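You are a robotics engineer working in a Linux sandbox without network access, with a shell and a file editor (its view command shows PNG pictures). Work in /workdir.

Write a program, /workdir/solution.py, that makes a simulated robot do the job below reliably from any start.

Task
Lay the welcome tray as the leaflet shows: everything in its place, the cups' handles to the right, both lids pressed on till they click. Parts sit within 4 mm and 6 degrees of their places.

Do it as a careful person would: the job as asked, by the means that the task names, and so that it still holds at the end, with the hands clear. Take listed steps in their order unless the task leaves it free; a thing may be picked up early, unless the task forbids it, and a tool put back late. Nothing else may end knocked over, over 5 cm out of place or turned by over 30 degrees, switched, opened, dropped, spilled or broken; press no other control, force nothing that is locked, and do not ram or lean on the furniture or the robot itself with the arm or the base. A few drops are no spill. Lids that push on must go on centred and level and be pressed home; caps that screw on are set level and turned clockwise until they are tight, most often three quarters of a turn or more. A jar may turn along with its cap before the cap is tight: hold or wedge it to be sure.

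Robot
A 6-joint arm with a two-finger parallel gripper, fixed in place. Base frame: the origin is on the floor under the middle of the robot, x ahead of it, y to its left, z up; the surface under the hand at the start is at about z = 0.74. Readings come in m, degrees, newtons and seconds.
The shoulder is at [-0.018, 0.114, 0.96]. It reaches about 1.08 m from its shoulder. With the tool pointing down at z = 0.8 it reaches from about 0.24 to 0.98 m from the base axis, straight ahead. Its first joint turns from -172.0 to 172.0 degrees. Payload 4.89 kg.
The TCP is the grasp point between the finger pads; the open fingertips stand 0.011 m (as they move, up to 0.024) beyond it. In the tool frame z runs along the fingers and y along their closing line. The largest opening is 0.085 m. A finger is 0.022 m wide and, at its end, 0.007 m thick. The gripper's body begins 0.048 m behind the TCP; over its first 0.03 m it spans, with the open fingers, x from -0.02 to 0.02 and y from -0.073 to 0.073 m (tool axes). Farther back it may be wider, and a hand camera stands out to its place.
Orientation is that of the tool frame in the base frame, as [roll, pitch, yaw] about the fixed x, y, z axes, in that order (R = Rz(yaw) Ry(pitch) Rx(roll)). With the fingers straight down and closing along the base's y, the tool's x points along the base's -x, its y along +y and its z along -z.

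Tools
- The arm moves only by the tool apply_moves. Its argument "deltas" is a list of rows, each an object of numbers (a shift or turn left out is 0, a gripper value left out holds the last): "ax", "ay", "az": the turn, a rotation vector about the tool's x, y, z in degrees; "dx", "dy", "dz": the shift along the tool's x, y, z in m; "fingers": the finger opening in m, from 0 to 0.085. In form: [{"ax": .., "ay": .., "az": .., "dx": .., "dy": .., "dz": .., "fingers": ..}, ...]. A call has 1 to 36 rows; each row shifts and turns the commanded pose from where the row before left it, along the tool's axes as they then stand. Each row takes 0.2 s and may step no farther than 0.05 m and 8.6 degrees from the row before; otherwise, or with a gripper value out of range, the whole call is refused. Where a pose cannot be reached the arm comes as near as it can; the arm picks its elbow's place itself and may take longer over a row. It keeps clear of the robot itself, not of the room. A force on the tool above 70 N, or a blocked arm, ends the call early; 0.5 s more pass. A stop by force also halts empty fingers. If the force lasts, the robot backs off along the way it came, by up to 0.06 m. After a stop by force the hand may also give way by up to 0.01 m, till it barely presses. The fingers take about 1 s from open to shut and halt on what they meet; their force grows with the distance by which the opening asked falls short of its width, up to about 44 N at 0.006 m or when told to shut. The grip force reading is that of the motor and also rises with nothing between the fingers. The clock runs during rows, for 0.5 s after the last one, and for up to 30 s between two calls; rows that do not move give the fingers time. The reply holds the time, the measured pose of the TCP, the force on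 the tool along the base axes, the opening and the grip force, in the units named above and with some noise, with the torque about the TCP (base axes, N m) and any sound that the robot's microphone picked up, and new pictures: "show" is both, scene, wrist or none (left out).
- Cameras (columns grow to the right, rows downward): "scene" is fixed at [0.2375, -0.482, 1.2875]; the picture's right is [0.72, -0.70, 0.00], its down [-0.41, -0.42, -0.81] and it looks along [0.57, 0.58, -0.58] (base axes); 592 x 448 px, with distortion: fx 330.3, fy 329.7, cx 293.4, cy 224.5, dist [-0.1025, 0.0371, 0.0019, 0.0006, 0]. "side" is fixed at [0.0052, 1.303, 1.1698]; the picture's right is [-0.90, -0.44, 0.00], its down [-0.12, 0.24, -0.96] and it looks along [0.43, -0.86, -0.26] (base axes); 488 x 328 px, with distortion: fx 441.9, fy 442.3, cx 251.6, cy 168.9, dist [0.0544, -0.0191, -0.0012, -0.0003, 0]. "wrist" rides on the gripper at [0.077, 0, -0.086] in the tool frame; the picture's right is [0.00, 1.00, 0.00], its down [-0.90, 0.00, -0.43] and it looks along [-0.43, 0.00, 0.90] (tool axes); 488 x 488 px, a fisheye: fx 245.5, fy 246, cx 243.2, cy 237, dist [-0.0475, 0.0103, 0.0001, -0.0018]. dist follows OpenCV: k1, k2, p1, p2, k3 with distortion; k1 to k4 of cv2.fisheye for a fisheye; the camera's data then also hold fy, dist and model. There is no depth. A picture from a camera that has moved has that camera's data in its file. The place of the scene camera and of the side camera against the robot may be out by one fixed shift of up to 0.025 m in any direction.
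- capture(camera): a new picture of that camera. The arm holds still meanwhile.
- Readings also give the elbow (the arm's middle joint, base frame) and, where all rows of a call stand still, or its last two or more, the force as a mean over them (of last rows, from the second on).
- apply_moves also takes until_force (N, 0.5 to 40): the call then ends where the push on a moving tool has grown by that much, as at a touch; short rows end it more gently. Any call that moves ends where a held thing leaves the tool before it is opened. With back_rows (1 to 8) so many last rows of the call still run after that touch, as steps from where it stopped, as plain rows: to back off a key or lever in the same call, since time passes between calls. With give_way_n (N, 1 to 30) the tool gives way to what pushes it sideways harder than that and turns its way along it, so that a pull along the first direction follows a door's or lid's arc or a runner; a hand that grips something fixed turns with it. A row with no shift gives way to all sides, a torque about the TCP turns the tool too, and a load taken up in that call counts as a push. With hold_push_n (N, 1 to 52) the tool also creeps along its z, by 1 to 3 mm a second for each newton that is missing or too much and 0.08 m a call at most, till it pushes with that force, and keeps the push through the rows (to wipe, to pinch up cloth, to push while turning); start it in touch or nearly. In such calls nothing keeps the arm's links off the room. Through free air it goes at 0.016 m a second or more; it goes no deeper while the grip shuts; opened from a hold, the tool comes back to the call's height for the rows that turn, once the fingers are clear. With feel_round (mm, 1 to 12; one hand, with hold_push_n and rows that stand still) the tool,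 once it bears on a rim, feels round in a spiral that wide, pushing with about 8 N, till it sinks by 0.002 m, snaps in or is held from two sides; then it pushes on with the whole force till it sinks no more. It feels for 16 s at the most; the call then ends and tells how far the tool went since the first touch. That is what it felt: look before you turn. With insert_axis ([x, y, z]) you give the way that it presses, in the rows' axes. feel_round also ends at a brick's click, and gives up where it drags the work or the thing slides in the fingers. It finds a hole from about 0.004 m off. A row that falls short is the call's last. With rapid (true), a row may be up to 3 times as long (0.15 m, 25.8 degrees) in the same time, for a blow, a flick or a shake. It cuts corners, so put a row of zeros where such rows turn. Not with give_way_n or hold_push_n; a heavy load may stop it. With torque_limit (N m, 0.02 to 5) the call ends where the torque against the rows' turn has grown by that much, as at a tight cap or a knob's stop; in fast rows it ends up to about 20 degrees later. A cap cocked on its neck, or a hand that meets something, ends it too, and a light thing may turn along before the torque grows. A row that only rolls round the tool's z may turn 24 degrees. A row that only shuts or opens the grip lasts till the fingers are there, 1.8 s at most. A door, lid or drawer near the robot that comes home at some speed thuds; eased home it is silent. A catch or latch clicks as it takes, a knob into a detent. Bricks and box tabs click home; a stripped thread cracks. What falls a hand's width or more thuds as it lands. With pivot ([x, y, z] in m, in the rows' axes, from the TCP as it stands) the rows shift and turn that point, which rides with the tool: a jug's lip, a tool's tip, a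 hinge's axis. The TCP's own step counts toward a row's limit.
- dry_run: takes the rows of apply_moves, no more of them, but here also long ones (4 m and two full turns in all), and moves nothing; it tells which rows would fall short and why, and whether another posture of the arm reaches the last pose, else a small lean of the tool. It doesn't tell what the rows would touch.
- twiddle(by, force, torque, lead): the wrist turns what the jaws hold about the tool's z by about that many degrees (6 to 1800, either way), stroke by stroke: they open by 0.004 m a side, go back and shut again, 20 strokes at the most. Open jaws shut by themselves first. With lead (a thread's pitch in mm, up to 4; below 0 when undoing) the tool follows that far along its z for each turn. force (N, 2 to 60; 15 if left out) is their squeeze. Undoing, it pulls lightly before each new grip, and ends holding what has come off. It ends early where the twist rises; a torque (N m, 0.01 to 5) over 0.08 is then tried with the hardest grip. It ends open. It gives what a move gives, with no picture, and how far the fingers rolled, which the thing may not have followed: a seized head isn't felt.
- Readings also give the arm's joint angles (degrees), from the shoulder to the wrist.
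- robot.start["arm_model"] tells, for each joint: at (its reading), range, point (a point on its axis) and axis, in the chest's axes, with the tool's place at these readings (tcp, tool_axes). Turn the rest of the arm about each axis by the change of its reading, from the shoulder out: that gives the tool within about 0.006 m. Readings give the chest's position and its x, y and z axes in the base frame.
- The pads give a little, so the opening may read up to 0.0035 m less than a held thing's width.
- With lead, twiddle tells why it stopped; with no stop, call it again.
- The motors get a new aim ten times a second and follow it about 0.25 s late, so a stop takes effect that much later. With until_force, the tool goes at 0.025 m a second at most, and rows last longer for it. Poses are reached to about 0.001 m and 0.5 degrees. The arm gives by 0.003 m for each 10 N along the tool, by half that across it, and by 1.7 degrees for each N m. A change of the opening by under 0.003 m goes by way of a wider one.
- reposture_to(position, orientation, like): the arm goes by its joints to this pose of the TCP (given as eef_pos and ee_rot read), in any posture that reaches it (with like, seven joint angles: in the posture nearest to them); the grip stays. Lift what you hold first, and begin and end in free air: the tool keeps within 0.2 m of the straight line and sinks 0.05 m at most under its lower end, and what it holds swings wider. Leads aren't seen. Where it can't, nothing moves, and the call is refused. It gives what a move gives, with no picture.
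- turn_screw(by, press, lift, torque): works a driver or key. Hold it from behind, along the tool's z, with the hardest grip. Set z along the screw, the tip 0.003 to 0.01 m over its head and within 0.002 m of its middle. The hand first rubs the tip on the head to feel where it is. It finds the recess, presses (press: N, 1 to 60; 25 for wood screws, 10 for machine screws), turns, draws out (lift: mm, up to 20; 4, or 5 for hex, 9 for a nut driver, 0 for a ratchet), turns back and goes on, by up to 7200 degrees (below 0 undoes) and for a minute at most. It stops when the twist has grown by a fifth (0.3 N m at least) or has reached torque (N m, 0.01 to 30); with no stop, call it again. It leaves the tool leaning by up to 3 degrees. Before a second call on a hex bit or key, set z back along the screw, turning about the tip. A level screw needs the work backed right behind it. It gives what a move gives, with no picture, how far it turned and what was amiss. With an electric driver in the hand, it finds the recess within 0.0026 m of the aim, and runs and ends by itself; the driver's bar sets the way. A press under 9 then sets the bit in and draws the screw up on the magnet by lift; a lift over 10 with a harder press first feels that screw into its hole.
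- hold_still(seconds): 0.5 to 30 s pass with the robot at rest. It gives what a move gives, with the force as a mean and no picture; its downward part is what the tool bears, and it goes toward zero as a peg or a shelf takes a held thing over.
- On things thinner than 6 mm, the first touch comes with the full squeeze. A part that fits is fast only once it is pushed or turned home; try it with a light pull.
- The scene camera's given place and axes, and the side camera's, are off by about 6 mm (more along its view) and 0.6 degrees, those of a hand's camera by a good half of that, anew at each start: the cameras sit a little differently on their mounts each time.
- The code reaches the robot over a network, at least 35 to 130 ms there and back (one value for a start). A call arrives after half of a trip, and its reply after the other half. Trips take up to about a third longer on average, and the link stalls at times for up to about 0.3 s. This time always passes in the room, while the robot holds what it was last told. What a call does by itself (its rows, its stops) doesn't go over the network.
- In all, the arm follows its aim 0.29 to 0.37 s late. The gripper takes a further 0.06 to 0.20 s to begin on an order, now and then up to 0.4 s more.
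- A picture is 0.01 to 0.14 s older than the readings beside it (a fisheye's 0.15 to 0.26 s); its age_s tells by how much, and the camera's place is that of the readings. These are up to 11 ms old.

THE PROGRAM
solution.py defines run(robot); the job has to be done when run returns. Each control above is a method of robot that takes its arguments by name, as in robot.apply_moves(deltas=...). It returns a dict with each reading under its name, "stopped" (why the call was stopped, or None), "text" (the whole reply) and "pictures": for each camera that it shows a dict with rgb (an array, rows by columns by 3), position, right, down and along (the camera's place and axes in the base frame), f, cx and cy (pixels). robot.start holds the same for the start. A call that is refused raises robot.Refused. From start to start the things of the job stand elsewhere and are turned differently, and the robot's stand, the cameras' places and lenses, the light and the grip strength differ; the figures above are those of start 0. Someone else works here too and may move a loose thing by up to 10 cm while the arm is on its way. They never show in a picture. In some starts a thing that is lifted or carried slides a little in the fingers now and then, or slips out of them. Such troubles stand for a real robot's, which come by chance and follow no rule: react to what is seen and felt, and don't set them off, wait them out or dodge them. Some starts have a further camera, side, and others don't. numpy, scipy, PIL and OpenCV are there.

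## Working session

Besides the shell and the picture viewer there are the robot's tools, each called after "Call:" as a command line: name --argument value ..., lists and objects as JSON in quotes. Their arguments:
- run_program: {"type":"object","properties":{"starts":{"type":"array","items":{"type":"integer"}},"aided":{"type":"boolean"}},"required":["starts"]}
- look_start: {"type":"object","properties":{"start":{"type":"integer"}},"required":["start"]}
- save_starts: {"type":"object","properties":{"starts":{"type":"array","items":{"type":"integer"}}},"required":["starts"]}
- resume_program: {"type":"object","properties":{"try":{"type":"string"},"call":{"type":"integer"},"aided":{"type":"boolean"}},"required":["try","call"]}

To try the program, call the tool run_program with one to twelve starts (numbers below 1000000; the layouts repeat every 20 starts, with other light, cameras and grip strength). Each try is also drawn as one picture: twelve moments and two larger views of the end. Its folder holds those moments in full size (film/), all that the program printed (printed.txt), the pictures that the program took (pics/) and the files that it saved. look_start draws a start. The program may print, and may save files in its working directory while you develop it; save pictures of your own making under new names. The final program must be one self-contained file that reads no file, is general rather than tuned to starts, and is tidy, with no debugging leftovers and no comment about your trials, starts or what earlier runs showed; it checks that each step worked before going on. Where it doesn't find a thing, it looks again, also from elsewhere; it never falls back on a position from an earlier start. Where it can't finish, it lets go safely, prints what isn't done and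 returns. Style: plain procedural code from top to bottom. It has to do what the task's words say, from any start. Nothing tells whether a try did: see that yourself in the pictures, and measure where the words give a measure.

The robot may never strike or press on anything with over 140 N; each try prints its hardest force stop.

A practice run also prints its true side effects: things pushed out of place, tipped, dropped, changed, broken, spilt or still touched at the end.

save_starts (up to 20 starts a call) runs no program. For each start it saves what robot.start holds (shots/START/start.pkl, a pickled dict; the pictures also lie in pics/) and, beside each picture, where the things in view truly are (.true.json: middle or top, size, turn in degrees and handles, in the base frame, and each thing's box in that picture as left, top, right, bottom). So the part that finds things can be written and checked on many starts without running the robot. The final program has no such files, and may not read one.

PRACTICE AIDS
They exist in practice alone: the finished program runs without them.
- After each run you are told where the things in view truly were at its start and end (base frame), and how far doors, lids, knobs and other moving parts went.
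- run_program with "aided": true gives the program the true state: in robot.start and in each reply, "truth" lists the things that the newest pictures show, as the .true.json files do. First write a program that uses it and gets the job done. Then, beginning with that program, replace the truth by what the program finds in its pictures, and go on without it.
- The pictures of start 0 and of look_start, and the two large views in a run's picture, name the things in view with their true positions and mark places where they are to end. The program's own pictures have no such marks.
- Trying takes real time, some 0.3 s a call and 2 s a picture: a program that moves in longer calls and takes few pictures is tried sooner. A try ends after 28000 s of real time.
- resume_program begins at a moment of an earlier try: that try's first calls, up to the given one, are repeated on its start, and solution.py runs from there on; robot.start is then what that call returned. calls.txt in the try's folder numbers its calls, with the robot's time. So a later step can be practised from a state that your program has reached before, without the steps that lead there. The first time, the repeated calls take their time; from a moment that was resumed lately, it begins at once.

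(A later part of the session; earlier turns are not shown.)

```bash
cd /workdir && wc -l src/*.py && cat build.sh && cat src/a_head.py src/b_models.py
```

```text
   68 src/a_head.py
  388 src/b_models.py
  241 src/c_vision.py
  231 src/d_find.py
  176 src/e_arm.py
   59 src/f_survey.py
  324 src/g_handle.py
  152 src/h_run.py
 1639 total
#!/bin/sh
cd /workdir; cat src/*.py > ${1:-solution.py}; [ -n "$2" ] && cat dbg.py >> ${1:-solution.py}; python3 -m py_compile ${1:-solution.py}
"""Lay the welcome tray as the leaflet shows.

Lengths are in m and angles in degrees. A pose is a 4 x 4 matrix in the base frame.
Every thing has its origin in the middle of its foot, with z up through it.
"""
import cv2
import numpy as np
from scipy.spatial.transform import Rotation

TABLE = 0.74
X, Y, Z = np.eye(3)
DOWN = np.diag([-1.0, 1.0, -1.0, 1.0])


# ---------------------------------------------------------------- poses

def shift(x=0.0, y=0.0, z=0.0):
    pose = np.eye(4)
    pose[:3, 3] = x, y, z
    return pose


def turn(axis, degrees):
    pose = np.eye(4)
    pose[:3, :3] = cv2.Rodrigues(np.radians(degrees) * np.asarray(axis, float))[0]
    return pose


def inverse(pose):
    back = np.eye(4)
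    back[:3, :3] = pose[:3, :3].T
    back[:3, 3] = -pose[:3, 3] @ pose[:3, :3]
    return back


def apply(pose, points):
    return np.asarray(points) @ pose[:3, :3].T + pose[:3, 3]


def from_twist(twist):
    """The pose for three shifts and a rotation vector in radians."""
    return shift(*twist[:3]) @ turn(twist[3:], np.degrees(1.0))


def to_twist(pose):
    return np.r_[pose[:3, 3], Rotation.from_matrix(pose[:3, :3]).as_rotvec()]


def unit(vectors):
    return vectors / (np.linalg.norm(vectors, axis=-1, keepdims=True) + 1e-12)


def angle_between(a, b):
    return np.degrees(np.arctan2(np.linalg.norm(np.cross(a, b)), np.dot(a, b)))


def tilt_of(pose, upright=Z):
    return angle_between(pose[:3, 2], upright)


def heading(vector):
    return np.degrees(np.arctan2(vector[1], vector[0]))


def wrap(degrees):
    return (degrees + 180.0) % 360.0 - 180.0


# ---------------------------------------------------------------- shapes of the things
#
# solids: boxes and drums, for hiding and for clearance.
# edges:  rows of point, direction, weight, "shows in hue only", side from which it shows.
# skin:   points on the surface, by colour.
# mark:   colour, middle and size of the patch by which the thing is first spotted.
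# period: the turn after which it looks the same again, 0 for a round thing.
# rods:   both ends and the radii of round pieces, whose outline depends on the view.
# hides:  the solids that hide its own edges.
# holds:  the grasps, each with a cost, the tool's pose on the thing and the width there.
# falls:  the turns in which it may come to rest after a fall.
# rights: the tilt from which it rights itself when it is let go.

ALL_ROUND = range(0, 360, 15)
LEANS = np.arange(-180, 180, 7.5)


def fingertip(opening):
    """How far the fingertips stand beyond the TCP."""
    return np.interp(opening, [0, 0.02, 0.04, 0.06, 0.075, 0.085], [0.0239, 0.0241, 0.0227, 0.0188, 0.0146, 0.0112])


def hold(point, bite, width, spins, cost=0.0, least_lean=0, most_lean=180):
    """Grasps whose fingertips reach past the point by the bite, turned and leaning all ways."""
    tip = shift(z=bite - fingertip(width))
    return [dict(cost=cost, grasp=shift(*point) @ turn(Z, spin) @ DOWN @ turn(Y, lean) @ tip, width=width, probe=False)
            for spin in spins for lean in LEANS if least_lean <= abs(lean) <= most_lean]


def pinch(corner, width, cost, most_lean=70, probe=False):
    """Grasps on a low thing: the pads shut along the pose's x, with their lowest corners at its origin.

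    With probe, the fingertips first feel for what the thing lies on.
    """
    return [dict(cost=cost, width=width, probe=probe, grasp=corner @ turn(Z, spin) @ DOWN @ turn(Y, lean)
                 @ shift(0.011 * np.sign(lean), 0, -fingertip(width)))
            for spin in (90, 270) for lean in LEANS if abs(lean) <= most_lean]


def box(x, y, foot, top, half_x, half_y):
    return False, shift(x, y, (foot + top) / 2), np.array([half_x, half_y, (top - foot) / 2])


def drum(foot, top, radius):
    return True, shift(z=(foot + top) / 2), np.array([radius, radius, (top - foot) / 2])


def edge(points, directions, weight=1.0, hue=False, side=0.0):
    rows = np.zeros((len(points), 11))
    rows[:, :3], rows[:, 3:6], rows[:, 6], rows[:, 7], rows[:, 8:] = points, unit(directions), weight, hue, side
    return rows


def line(a, b, step=0.003, **marks):
    a, b = np.array(a, float), np.array(b, float)
    count = max(1, int(np.linalg.norm(b - a) / step))
    return edge(a + (np.arange(count)[:, None] + 1) / (count + 1) * (b - a), b - a, **marks)


def ring(x, y, z, radius, step=0.003, facing=0, stretch=1.0, side=0.0, **marks):
    angles = np.linspace(0, 2 * np.pi, 4 * int(np.pi * radius / step / 2 + 1), endpoint=False)
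    out = np.c_[np.cos(angles), np.sin(angles), 0 * angles]
    scale = [1, stretch, 1]
    return edge(radius * out * scale + [x, y, z], np.cross(Z, out) * scale, side=side + facing * out, **marks)


def foot_ring(radius, from_above=0.25):
    """The foot's edge, which is clear from below but in shadow from above."""
    below = ring(0, 0, 0, radius, side=-Z)
    return np.vstack([below, ring(0, 0, 0, radius, side=Z, weight=from_above)]) if from_above else below


def frame(x, y, z, half_x, half_y, facing=0, **marks):
    sides = []
    for out in (X, Y, -X, -Y):
        middle = [x, y, z] + out * [half_x, half_y, 0]
        along = np.cross(Z, out) * [half_x, half_y, 0]
        sides.append(line(middle - along, middle + along, side=facing * out, **marks))
    return np.vstack(sides)


def block(x, y, foot, top, half_x, half_y, **marks):
    posts = [line([x + i * half_x, y + j * half_y, foot], [x + i * half_x, y + j * half_y, top], **marks)
             for i in (-1, 1) for j in (-1, 1)]
    return np.vstack([frame(x, y, top, half_x, half_y, **marks), frame(x, y, foot, half_x, half_y, **marks)] + posts)


def coat(solid, step=0.008):
    """Points all over a solid."""
    is_round, pose, half = solid
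    spans = [np.linspace(-1, 1, 2 * int(h / step + 1) + 1)[1::2] * h for h in half]
    points = []
    for axis in (2,) if is_round else (0, 1, 2):
        faces = list(spans)
        faces[axis] = [-half[axis], half[axis]]
        points.append(np.stack(np.meshgrid(*faces), -1).reshape(-1, 3))
    if is_round:
        points = [points[0][np.hypot(points[0][:, 0], points[0][:, 1]) < 0.9 * half[0]]]
        points += [ring(0, 0, z, half[0], step)[:, :3] for z in spans[2]]
    return apply(pose, np.vstack(points))


def dots(*edges):
    return np.vstack(edges)[:, :3]


def moved_edges(pose, edges):
    return np.c_[apply(pose, edges[:, :3]), edges[:, 3:6] @ pose[:3, :3].T, edges[:, 6:8], edges[:, 8:] @ pose[:3, :3].T]


def tilted(tilts, sides=(0,)):
    """Turns that tip a thing over by the tilts, with its side of that heading up."""
    return [turn(Y, -tilt) @ turn(Z, -side) for tilt in tilts for side in sides]


def shape(solids, edges, skin, mark, period, rods=(), hides=None, holds=(), falls=(), rights=20):
    hull = np.vstack([coat(solid) for solid in solids])
    twins = [turn(Z, angle) for angle in range(0, 360, period or 15)]
    return dict(solids=solids, edges=np.vstack(edges), skin=skin, mark=mark, period=period, rods=rods,
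                hides=hides or solids, holds=holds, falls=list(falls), rights=rights,
                hull=hull, size=np.linalg.norm(hull, axis=1).max(), twins=twins)


TABLE_TOP = box(0, 0, 0, TABLE, 2, 2)
FLOOR, MAT = 0.008, 0.017
CANISTER_WELLS = [(0.050, 0.090), (0.135, 0.090)]
MILK_WELLS = [(-0.135, 0.017), (-0.045, 0.017), (0.045, 0.017), (0.135, 0.017)]
CUP_WELLS = [(-0.135, -0.075), (0.040, -0.075)]
RACK_WELL = (-0.088, 0.090)
SPOON_RESTS = [(-0.040, -0.0673), (0.140, -0.0673)]


def cradle(x, y, seat):
    """The bar and the two posts that hold a spoon's handle."""
    return [box(x, y, 0, seat, 0.0116, 0.003)] + [box(x + dx, y, 0, seat + 0.005, 0.0022, 0.003) for dx in (-0.0094, 0.0094)]


def tray_shape():
    wells = ([(*w, 0.025) for w in CANISTER_WELLS] + [(*w, 0.017) for w in MILK_WELLS]
             + [(*w, 0.0305) for w in CUP_WELLS])
    edges = [frame(0, 0, 0.027, 0.19, 0.135, facing=-1, step=0.008, weight=0.1)]
    for z, facing in ((MAT, 1), (FLOOR, -1)):
        edges += [ring(x, y, z, r, 0.004, facing, hue=True) for x, y, r in wells]
        edges.append(frame(*RACK_WELL, z, 0.08, 0.03, facing, step=0.004, hue=True))
    floors = dots(frame(*RACK_WELL, 0.012, 0.07, 0.02, step=0.02),
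                  *[ring(x, y, 0.012, r - 0.009, 0.015) for x, y, r in wells])
    mat = dots(frame(*RACK_WELL, MAT, 0.088, 0.037, step=0.02), frame(0, 0, MAT, 0.177, 0.122, step=0.03),
               *[ring(x, y, MAT, r + 0.008, 0.02) for x, y, r in wells])
    rim = [box(0, s * 0.132, 0, 0.027, 0.19, 0.003) for s in (-1, 1)]
    rim += [box(s * 0.187, 0, 0, 0.027, 0.003, 0.135) for s in (-1, 1)]
    cradles = []
    for x, y in [(x, y + dy) for x, y in SPOON_RESTS for dy in (0.003, -0.045)]:
        cradles += cradle(x, y, 0.0215)
        edges += [frame(x + dx, y, 0.0265, 0.0022, 0.003, step=0.002) for dx in (-0.0094, 0.0094)]
        edges += [frame(x, y, MAT, 0.0116, 0.003, facing=1), frame(x, y, 0.0215, 0.0072, 0.003)]
    return shape([box(0, 0, 0, MAT, 0.19, 0.135)] + rim + cradles, edges, dict(mat=mat, walnut=floors),
                 ("mat", MAT * Z, 0.07), 360, hides=rim + cradles)


def leaflet_shape():
    board = shift(z=0.134) @ turn(X, 60)
    edges = [frame(0, 0, 0, 0.21, 0.1485, step=0.012), frame(0.125, -0.104, 0, 0.048, 0.035, step=0.005)]
    dark = dots(frame(0.125, -0.104, 0, 0.044, 0.031, step=0.01), frame(-0.025, -0.1, 0, 0.04, 0.01, step=0.01))
    paper = dots(frame(0, 0, 0, 0.205, 0.143, step=0.03), frame(0.125, -0.1, 0, 0.06, 0.043, step=0.02))
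    tent = False, board @ shift(z=-0.06), np.array([0.21, 0.1485, 0.06])
    return shape([tent], [moved_edges(board, np.vstack(edges))], dict(mat=apply(board, dark), white=apply(board, paper)),
                 ("mat", apply(board, [0.125, -0.104, 0]), 0.02), 360)


def rack_shape():
    walls = [box(0, s * 0.026, 0, 0.036, 0.079, 0.003) for s in (-1, 1)]
    walls += [box(s * 0.076, 0, 0, 0.036, 0.003, 0.029) for s in (-1, 1)]
    inner = frame(0, 0, 0.036, 0.073, 0.023)
    edges = [block(0, 0, 0, 0.036, 0.079, 0.029), inner[np.abs(np.abs(inner[:, 0]) - 0.025) > 0.003]]
    for x, y in [(x, y) for x in (-0.025, 0.025) for y in (-0.0245, 0.0245)]:
        notch = frame(x, y, 0.036, 0.0027, 0.0015, step=0.001)
        edges.append(notch[np.abs(notch[:, 1]) > 0.0231])
    skin = dots(frame(0, 0, 0.036, 0.0765, 0.0272, step=0.004), *[frame(0, 0, z, 0.079, 0.029, step=0.012) for z in (0.012, 0.026)])
    holds = [hold((x, 0, 0.03), 0.008, 0.058, (0, 180), 35 * abs(x)) for x in (0, -0.015, 0.015, -0.03, 0.03)]
    holds += [hold((0, y, 0.027), 0.01, 0.006, (0, 180), 1.5, most_lean=45) for y in (-0.026, 0.026)]
    return shape(walls + [box(0, 0, 0, 0.004, 0.079, 0.029)], edges, dict(wood=skin), ("wood", 0.025 * Z, 0.025), 180,
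                 holds=sum(holds, []), falls=tilted([25], [90]) + tilted([12]))


def divider_shape():
    body = box(0, 0, 0, 0.054, 0.002, 0.025)
    edges = [line([x, -0.021, z], [x, 0.021, z]) for x in (-0.002, 0.002) for z in (0, 0.054)]
    edges += [line([x, y, 0.004], [x, y, 0.05]) for x in (-0.002, 0.002) for y in (-0.025, 0.025)]
    corners = [(np.array([-0.002, y, z]), np.array([0.002, y, z]), 0.004) for y in (-0.021, 0.021) for z in (0.004, 0.05)]
    cross = [box(0, 0, 0.004, 0.05, 0.002, 0.025), box(0, 0, 0, 0.054, 0.002, 0.021)]
    holds = hold((0, 0, 0.046), 0.008, 0.004, (90, 270), most_lean=70)
    for face in (turn(Y, 90) @ shift(z=-0.0008), turn(Y, -90) @ shift(z=-0.0008)):
        holds += pinch(shift(z=0.049) @ face @ turn(Z, 90), 0.05, 1, probe=True)
        holds += pinch(shift(z=0.027) @ face @ turn(Z, 90), 0.05, 1, 15, probe=True)
        holds += pinch(shift(z=0.027) @ face, 0.054, 1, 15, probe=True)
    flip = shift(z=0.054) @ turn(X, 180)
    holds += [dict(one, grasp=flip @ one["grasp"]) for one in holds]
    falls = tilted((18, 36, 54, 72, 90), (0, 90)) + [turn(Y, -tilt) @ turn(X, 90) for tilt in (25, 50, 72)]
    divider = shape([body], edges, dict(brown=coat(body)), ("brown", 0.035 * Z, 0.008), 180, corners, cross,
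                    holds, falls, 0)
    return dict(divider, twins=divider["twins"] + [flip @ twin for twin in divider["twins"]])


def pack_shape(colour):
    carton = box(0, 0, 0.0003, 0.0717, 0.0206, 0.0206)
    leaf = np.array([(8, 39.5), (-2, 35.7), (-8.3, 30.7), (-10.2, 24.5), (-8, 19.2), (-2, 20.2), (3.5, 25), (6, 32), (8, 39.5)])
    plain = [(x, z) for x in (-14, 14) for z in (4, 20, 24, 32, 40)] + [(-4, 43), (0, 43), (4, 43), (0, 4), (0, 15), (0, 69)]
    leaf, plain = (np.insert(points, 1, -20.6, axis=1) / 1000 for points in (leaf, np.array(plain, float)))
    sides = [turn(Z, angle) for angle in range(0, 360, 90)]
    edges = [block(0, 0, 0.0003, 0.0717, 0.0206, 0.0206)]
    edges += [moved_edges(side, line(a, b, side=-Y)) for side in sides for a, b in zip(leaf, leaf[1:])]
    skin = np.vstack([apply(side, plain) for side in sides] + [dots(frame(0, 0, z, 0.014, 0.014, step=0.007)) for z in (0, 0.072)])
    holds = hold((0, 0, 0.056), 0.014, 0.042, range(0, 360, 90))
    holds += hold((0, 0, 0.036), 0.012, 0.042, range(0, 360, 90), 0.3, least_lean=30)
    return shape([box(0, 0, 0, 0.072, 0.021, 0.021)], edges, {colour: skin}, (colour, 0.05 * Z, 0.012), 90, [],
                 [carton], holds, tilted((25, 55, 90, 120, 180)))


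def canister_shape(colour):
    body = drum(0, 0.06, 0.024)
    edges = [ring(0, 0, 0.06, 0.0238), ring(0, 0, 0.06, 0.0206), foot_ring(0.0235)]
    holds = hold((0, 0, 0.042), 0.014, 0.048, ALL_ROUND) + hold((0, 0, 0.03), 0.012, 0.048, ALL_ROUND, -0.3, 30)
    return shape([body], edges, {colour: coat(body, 0.01)}, (colour, 0.045 * Z, 0.012), 0,
                 [(0.003 * Z, 0.058 * Z, 0.024)], holds=holds, falls=tilted((25, 55, 90, 120, 180)), rights=25)


def lid_shape():
    solids = [drum(0, 0.008, 0.0205), drum(0.008, 0.0135, 0.0245), drum(0.0135, 0.026, 0.0075)]
    edges = [ring(0, 0, 0.0135, 0.0245, facing=-1), ring(0, 0, 0.008, 0.0245, facing=1),
             ring(0, 0, 0.026, 0.0075, 0.002), foot_ring(0.0205, 0)]
    holds = hold((0, 0, 0.022), 0.006, 0.016, ALL_ROUND, most_lean=60)
    holds += hold((0, 0, 0.011), 0.005, 0.049, ALL_ROUND, 2, least_lean=30)
    return shape(solids, edges, dict(wood=coat(solids[1])), ("wood", 0.014 * Z, 0.012), 0,
                 [(0.015 * Z, 0.025 * Z, 0.0078)], holds=holds, falls=tilted((25, 55, 90, 145, 180)), rights=50)


def milk_shape():
    solids = [drum(0, 0.012, 0.0152), drum(0.012, 0.027, 0.0164), drum(0.027, 0.028, 0.0184)]
    edges = [ring(0, 0, 0.028, 0.0184, 0.002), ring(0, 0, 0.028, 0.0142, 0.002), foot_ring(0.0152)]
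    white = np.vstack([coat(drum(0, 0.027, 0.0162)), dots(ring(0, 0, 0.028, 0.011))])
    holds = hold((0, 0, 0.0265), 0.0135, 0.0368, ALL_ROUND) + hold((0, 0, 0.0265), 0.008, 0.0368, ALL_ROUND, 0.3)
    holds += hold((0, 0, 0.013), 0.004, 0.033, ALL_ROUND, 0.3, least_lean=90)
    return shape(solids, edges, dict(white=white, blue=dots(ring(0, 0, 0.028, 0.0163))), ("blue", 0.028 * Z, 0.014), 0,
                 [(0.001 * Z, 0.025 * Z, 0.0152, 0.0171)], holds=holds, falls=tilted((25, 55, 84, 150, 180)), rights=30)


def cup_shape():
    body, handle = drum(0, 0.072, 0.0297), box(0.0425, 0, 0.02, 0.063, 0.014, 0.004)
    bow = np.array([(31, 0, 59.5), (43, 0, 59.3), (49.5, 0, 55), (52, 0, 48), (52, 0, 35), (47.5, 0, 27), (31, 0, 23.5)]) / 1000
    edges = [ring(0, 0, 0.072, 0.0297), ring(0, 0, 0.072, 0.027), foot_ring(0.028)]
    wall = dots(*[ring(0, 0, z, 0.0297, 0.012) for z in (0.012, 0.036, 0.06)], ring(0, 0, 0.072, 0.0283, 0.012),
                *[line(a, b, 0.002) for a, b in zip(bow, bow[1:])])
    rods = [(0.008 * Z, 0.07 * Z, 0.0297)] + [(a, b, 0.0037) for a, b in zip(bow, bow[1:])]
    holds = hold((0, 0, 0.054), 0.014, 0.059, ALL_ROUND) + hold((0, 0, 0.034), 0.01, 0.059, ALL_ROUND, -0.3, 30)
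    falls = tilted([90], range(-120, 121, 40)) + tilted([25], range(0, 360, 90)) + tilted([180])
    return shape([body, handle], edges, dict(teal=wall, glaze=dots(ring(0, 0, 0.072, 0.018, 0.01))),
                 ("teal", 0.04 * Z, 0.018), 360, rods, [body], holds, falls, 25)


def spoon_shape():
    handle, bowl = box(0, -0.0225, 0, 0.009, 0.006, 0.0345), box(0, 0.04, 0.001, 0.007, 0.011, 0.017)
    edges = [frame(0, -0.0225, 0.0085, 0.0057, 0.0342, facing=-1), frame(0, -0.0225, 0.0005, 0.0057, 0.0342, facing=1),
             ring(0, 0.0398, 0.007, 0.0117, stretch=1.4, weight=0.5)]
    skin = dict(wood=dots(frame(0, -0.0225, 0.009, 0.003, 0.031, step=0.006)),
                steel=dots(ring(0, 0.04, 0.007, 0.007, stretch=1.4)))
    holds = [hold((0, y, 0.005), bite, 0.012, (90, 270), cost + 60 * abs(y + 0.021), most_lean=30)
             for bite, cost in ((0.005, 0), (0.003, 0.9)) for y in (-0.021, -0.026, -0.016)]
    holds += [pinch(shift(0, y, 0.0045) @ turn(Y, roll) @ shift(z=-0.003), 0.009 if roll % 180 else 0.012, cost)
              for roll in range(0, 360, 90) for y, cost in ((-0.021, 1.5), (-0.046, 2.5), (0.0, 2.5))]
    falls = tilted((35, 90, 145), (0, 180)) + tilted([180]) + tilted((12, 168), (90, 270))
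    return shape([handle, bowl], edges, skin, ("wood", np.array([0, -0.0225, 0.009]), 0.008), 360, [], [handle],
                 sum(holds, []), falls, 70)


def stand_shape(plate, solids, part, slots, period):
    """A stand is found together with the two parts in its slots."""
    half = plate[2]
    edges = [block(0, 0, 0, 2 * half[2], half[0], half[1])] + [moved_edges(slot, part["edges"]) for slot in slots]
    skin = {colour: np.vstack([apply(slot, points) for slot in slots]) for colour, points in part["skin"].items()}
    skin["wood"] = np.vstack([coat(plate, 0.012), skin.get("wood", np.zeros((0, 3)))])
    hides = [plate] + [(False, slot @ pose, size) for slot in slots for _, pose, size in part["hides"]]
    return dict(shape(solids, edges, skin, ("wood", 2 * half[2] * Z, 0.02), period, hides=hides), slots=slots)


def divider_stand_shape(divider):
    solids = [box(0, 0, 0, 0.004, 0.045, 0.032), box(0, 0, 0, 0.016, 0.0213, 0.032)]
    for side in (-1, 1):
        solids += [box(side * 0.036, 0, 0, 0.016, 0.009, 0.032), box(0, side * 0.029, 0, 0.016, 0.045, 0.003)]
    slots = [shift(x, 0, 0.004) for x in (-0.024, 0.024)]
    return stand_shape(box(0, 0, 0, 0.016, 0.045, 0.032), solids, divider, slots, 180)


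def spoon_stand_shape(spoon):
    plate = box(0, 0, 0, 0.004, 0.0355, 0.0335)
    cradles = [solid for x in (-0.022, 0.022) for y in (-0.024, 0.024) for solid in cradle(x, y, 0.01)]
    return stand_shape(plate, [plate] + cradles, spoon, [shift(x, 0.021, 0.01) for x in (-0.022, 0.022)], 360)


SHAPES = {"tray": tray_shape(), "leaflet": leaflet_shape(), "rack": rack_shape(), "divider": divider_shape(),
          "red pack": pack_shape("red"), "green pack": pack_shape("green"), "yellow pack": pack_shape("yellow"),
          "coffee canister": canister_shape("coffee"), "sugar canister": canister_shape("white"),
          "lid": lid_shape(), "milk": milk_shape(), "cup": cup_shape(), "spoon": spoon_shape()}
SHAPES["divider stand"] = divider_stand_shape(SHAPES["divider"])
SHAPES["spoon stand"] = spoon_stand_shape(SHAPES["spoon"])


def new_thing(kind, pose, lost=False):
    """base: what it has been put on. home: where it last rested. failed: grasps that did not work."""
    return dict(kind=kind, shape=SHAPES[kind], pose=pose, home=pose, base=None, lost=lost, searches=0, failed=[])


def nearest_twin(thing, pose):
    """Of the poses in which the thing looks just as it does, the one that is turned most like the given one."""
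    twins = [thing["pose"] @ twin for twin in thing["shape"]["twins"]]
    return max(twins, key=lambda twin: (twin * pose)[:3, :3].sum())


def solids_of(things, key="solids"):
    return [(is_round, thing["pose"] @ pose, half) for thing in things
            for is_round, pose, half in thing["shape"][key]]


def distance_to(solids, points):
    """How far each point is from the nearest of the solids; below 0 inside."""
    nearest = np.ones(len(points))
    for is_round, pose, half in solids:
        gaps = np.abs((points - pose[:3, 3]) @ pose[:3, :3])
        gaps = np.c_[np.hypot(gaps[:, 0], gaps[:, 1]), gaps[:, 2]] - half[1:] if is_round else gaps - half
        nearest = np.minimum(nearest, np.linalg.norm(np.maximum(gaps, 0), axis=1) + np.minimum(gaps.max(1), 0))
    return nearest


def hidden(solids, points, eye, margin=-0.0004):
    """Which points lie behind one of the solids, seen from the eye."""
    behind = np.zeros(len(points), bool)
    for is_round, pose, half in solids:
        half = np.maximum(half + margin, 1e-4)
        start = (points - pose[:3, 3]) @ pose[:3, :3]
        ray = (eye - pose[:3, 3]) @ pose[:3, :3] - start + 1e-9
        a, b = (-half - start) / ray, (half - start) / ray
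        enter, leave = np.minimum(a, b).max(1), np.maximum(a, b).min(1)
        if is_round:
            length = (ray[:, :2] ** 2).sum(1)
            closest = -(start[:, :2] * ray[:, :2]).sum(1) / length
            spread = np.sqrt(np.maximum(closest ** 2 - ((start[:, :2] ** 2).sum(1) - half[0] ** 2) / length, 0))
            enter, leave = np.maximum(enter, closest - spread), np.minimum(leave, closest + spread)
        behind |= (leave > np.maximum(enter, 0)) & (enter < 1)
    return behind


# ---------------------------------------------------------------- shape of the hand

CAMERA = shift(0.077, 0, -0.086) @ turn(Y, -25.55) @ turn(Z, 90)


def finger_links(opening):
    """One finger as bars in the tool frame: both ends as (y, z), radius, half width along x."""
    y, z = opening / 2, fingertip(opening)
    knuckle = [np.interp(opening, [0, 0.045, 0.085], values) for values in ([0.056, 0.063, 0.066], [-0.064, -0.08, -0.098])]
    return [((y + 0.0035, z - 0.0035), (y + 0.0035, z - 0.036), 0.0035, 0.011),
            ((y + 0.008, z - 0.013), (y + 0.008, z - 0.04), 0.004, 0.009),
            ((y + 0.007, z - 0.043), (0.0127, -0.076), 0.007, 0.0195),
            ((y + 0.025, z - 0.049), knuckle, 0.007, 0.0135),
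            ((y + 0.009, z - 0.043), (y + 0.025, z - 0.049), 0.007, 0.0135)]


def hand_solids(opening):
    solids = [box(0, 0, -0.1, -0.05, 0.02, 0.024), box(0, 0, -0.1, -0.06, 0.02, 0.036)]
    for side in (-1, 1):
        for a, b, radius, width in finger_links(opening):
            a, b = np.array([0, side * a[0], a[1]]), np.array([0, side * b[0], b[1]])
            pose = shift(*(a + b) / 2) @ turn(X, np.degrees(np.arctan2(a[1] - b[1], b[2] - a[2])))
            solids.append((False, pose, np.array([width, radius, np.linalg.norm(b - a) / 2 + radius])))
    return solids


def hand_balls(opening):
    """The hand as balls in the tool frame: x, y, z, radius. The finger pads come first."""
    balls = []
    for a, b, radius, width in finger_links(opening):
        for y, z in np.linspace(a, b, 6):
            balls += [(x, side * y, z, radius) for side in (-1, 1) for x in np.linspace(radius - width, width - radius, 3)]
    balls += [(x, y, -0.06, 0.012) for x in (-0.009, 0.009) for y in (-0.018, 0, 0.018)]
    balls += [(0, 0, z, 0.042) for z in (-0.11, -0.14, -0.17, -0.2)] + [(0, 0, -0.242, 0.06)]
    balls += [(-0.04, 0, -0.1, 0.022), (0.055, 0, -0.112, 0.015), (0.082, 0, -0.098, 0.026)]
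    return np.array(balls)
```

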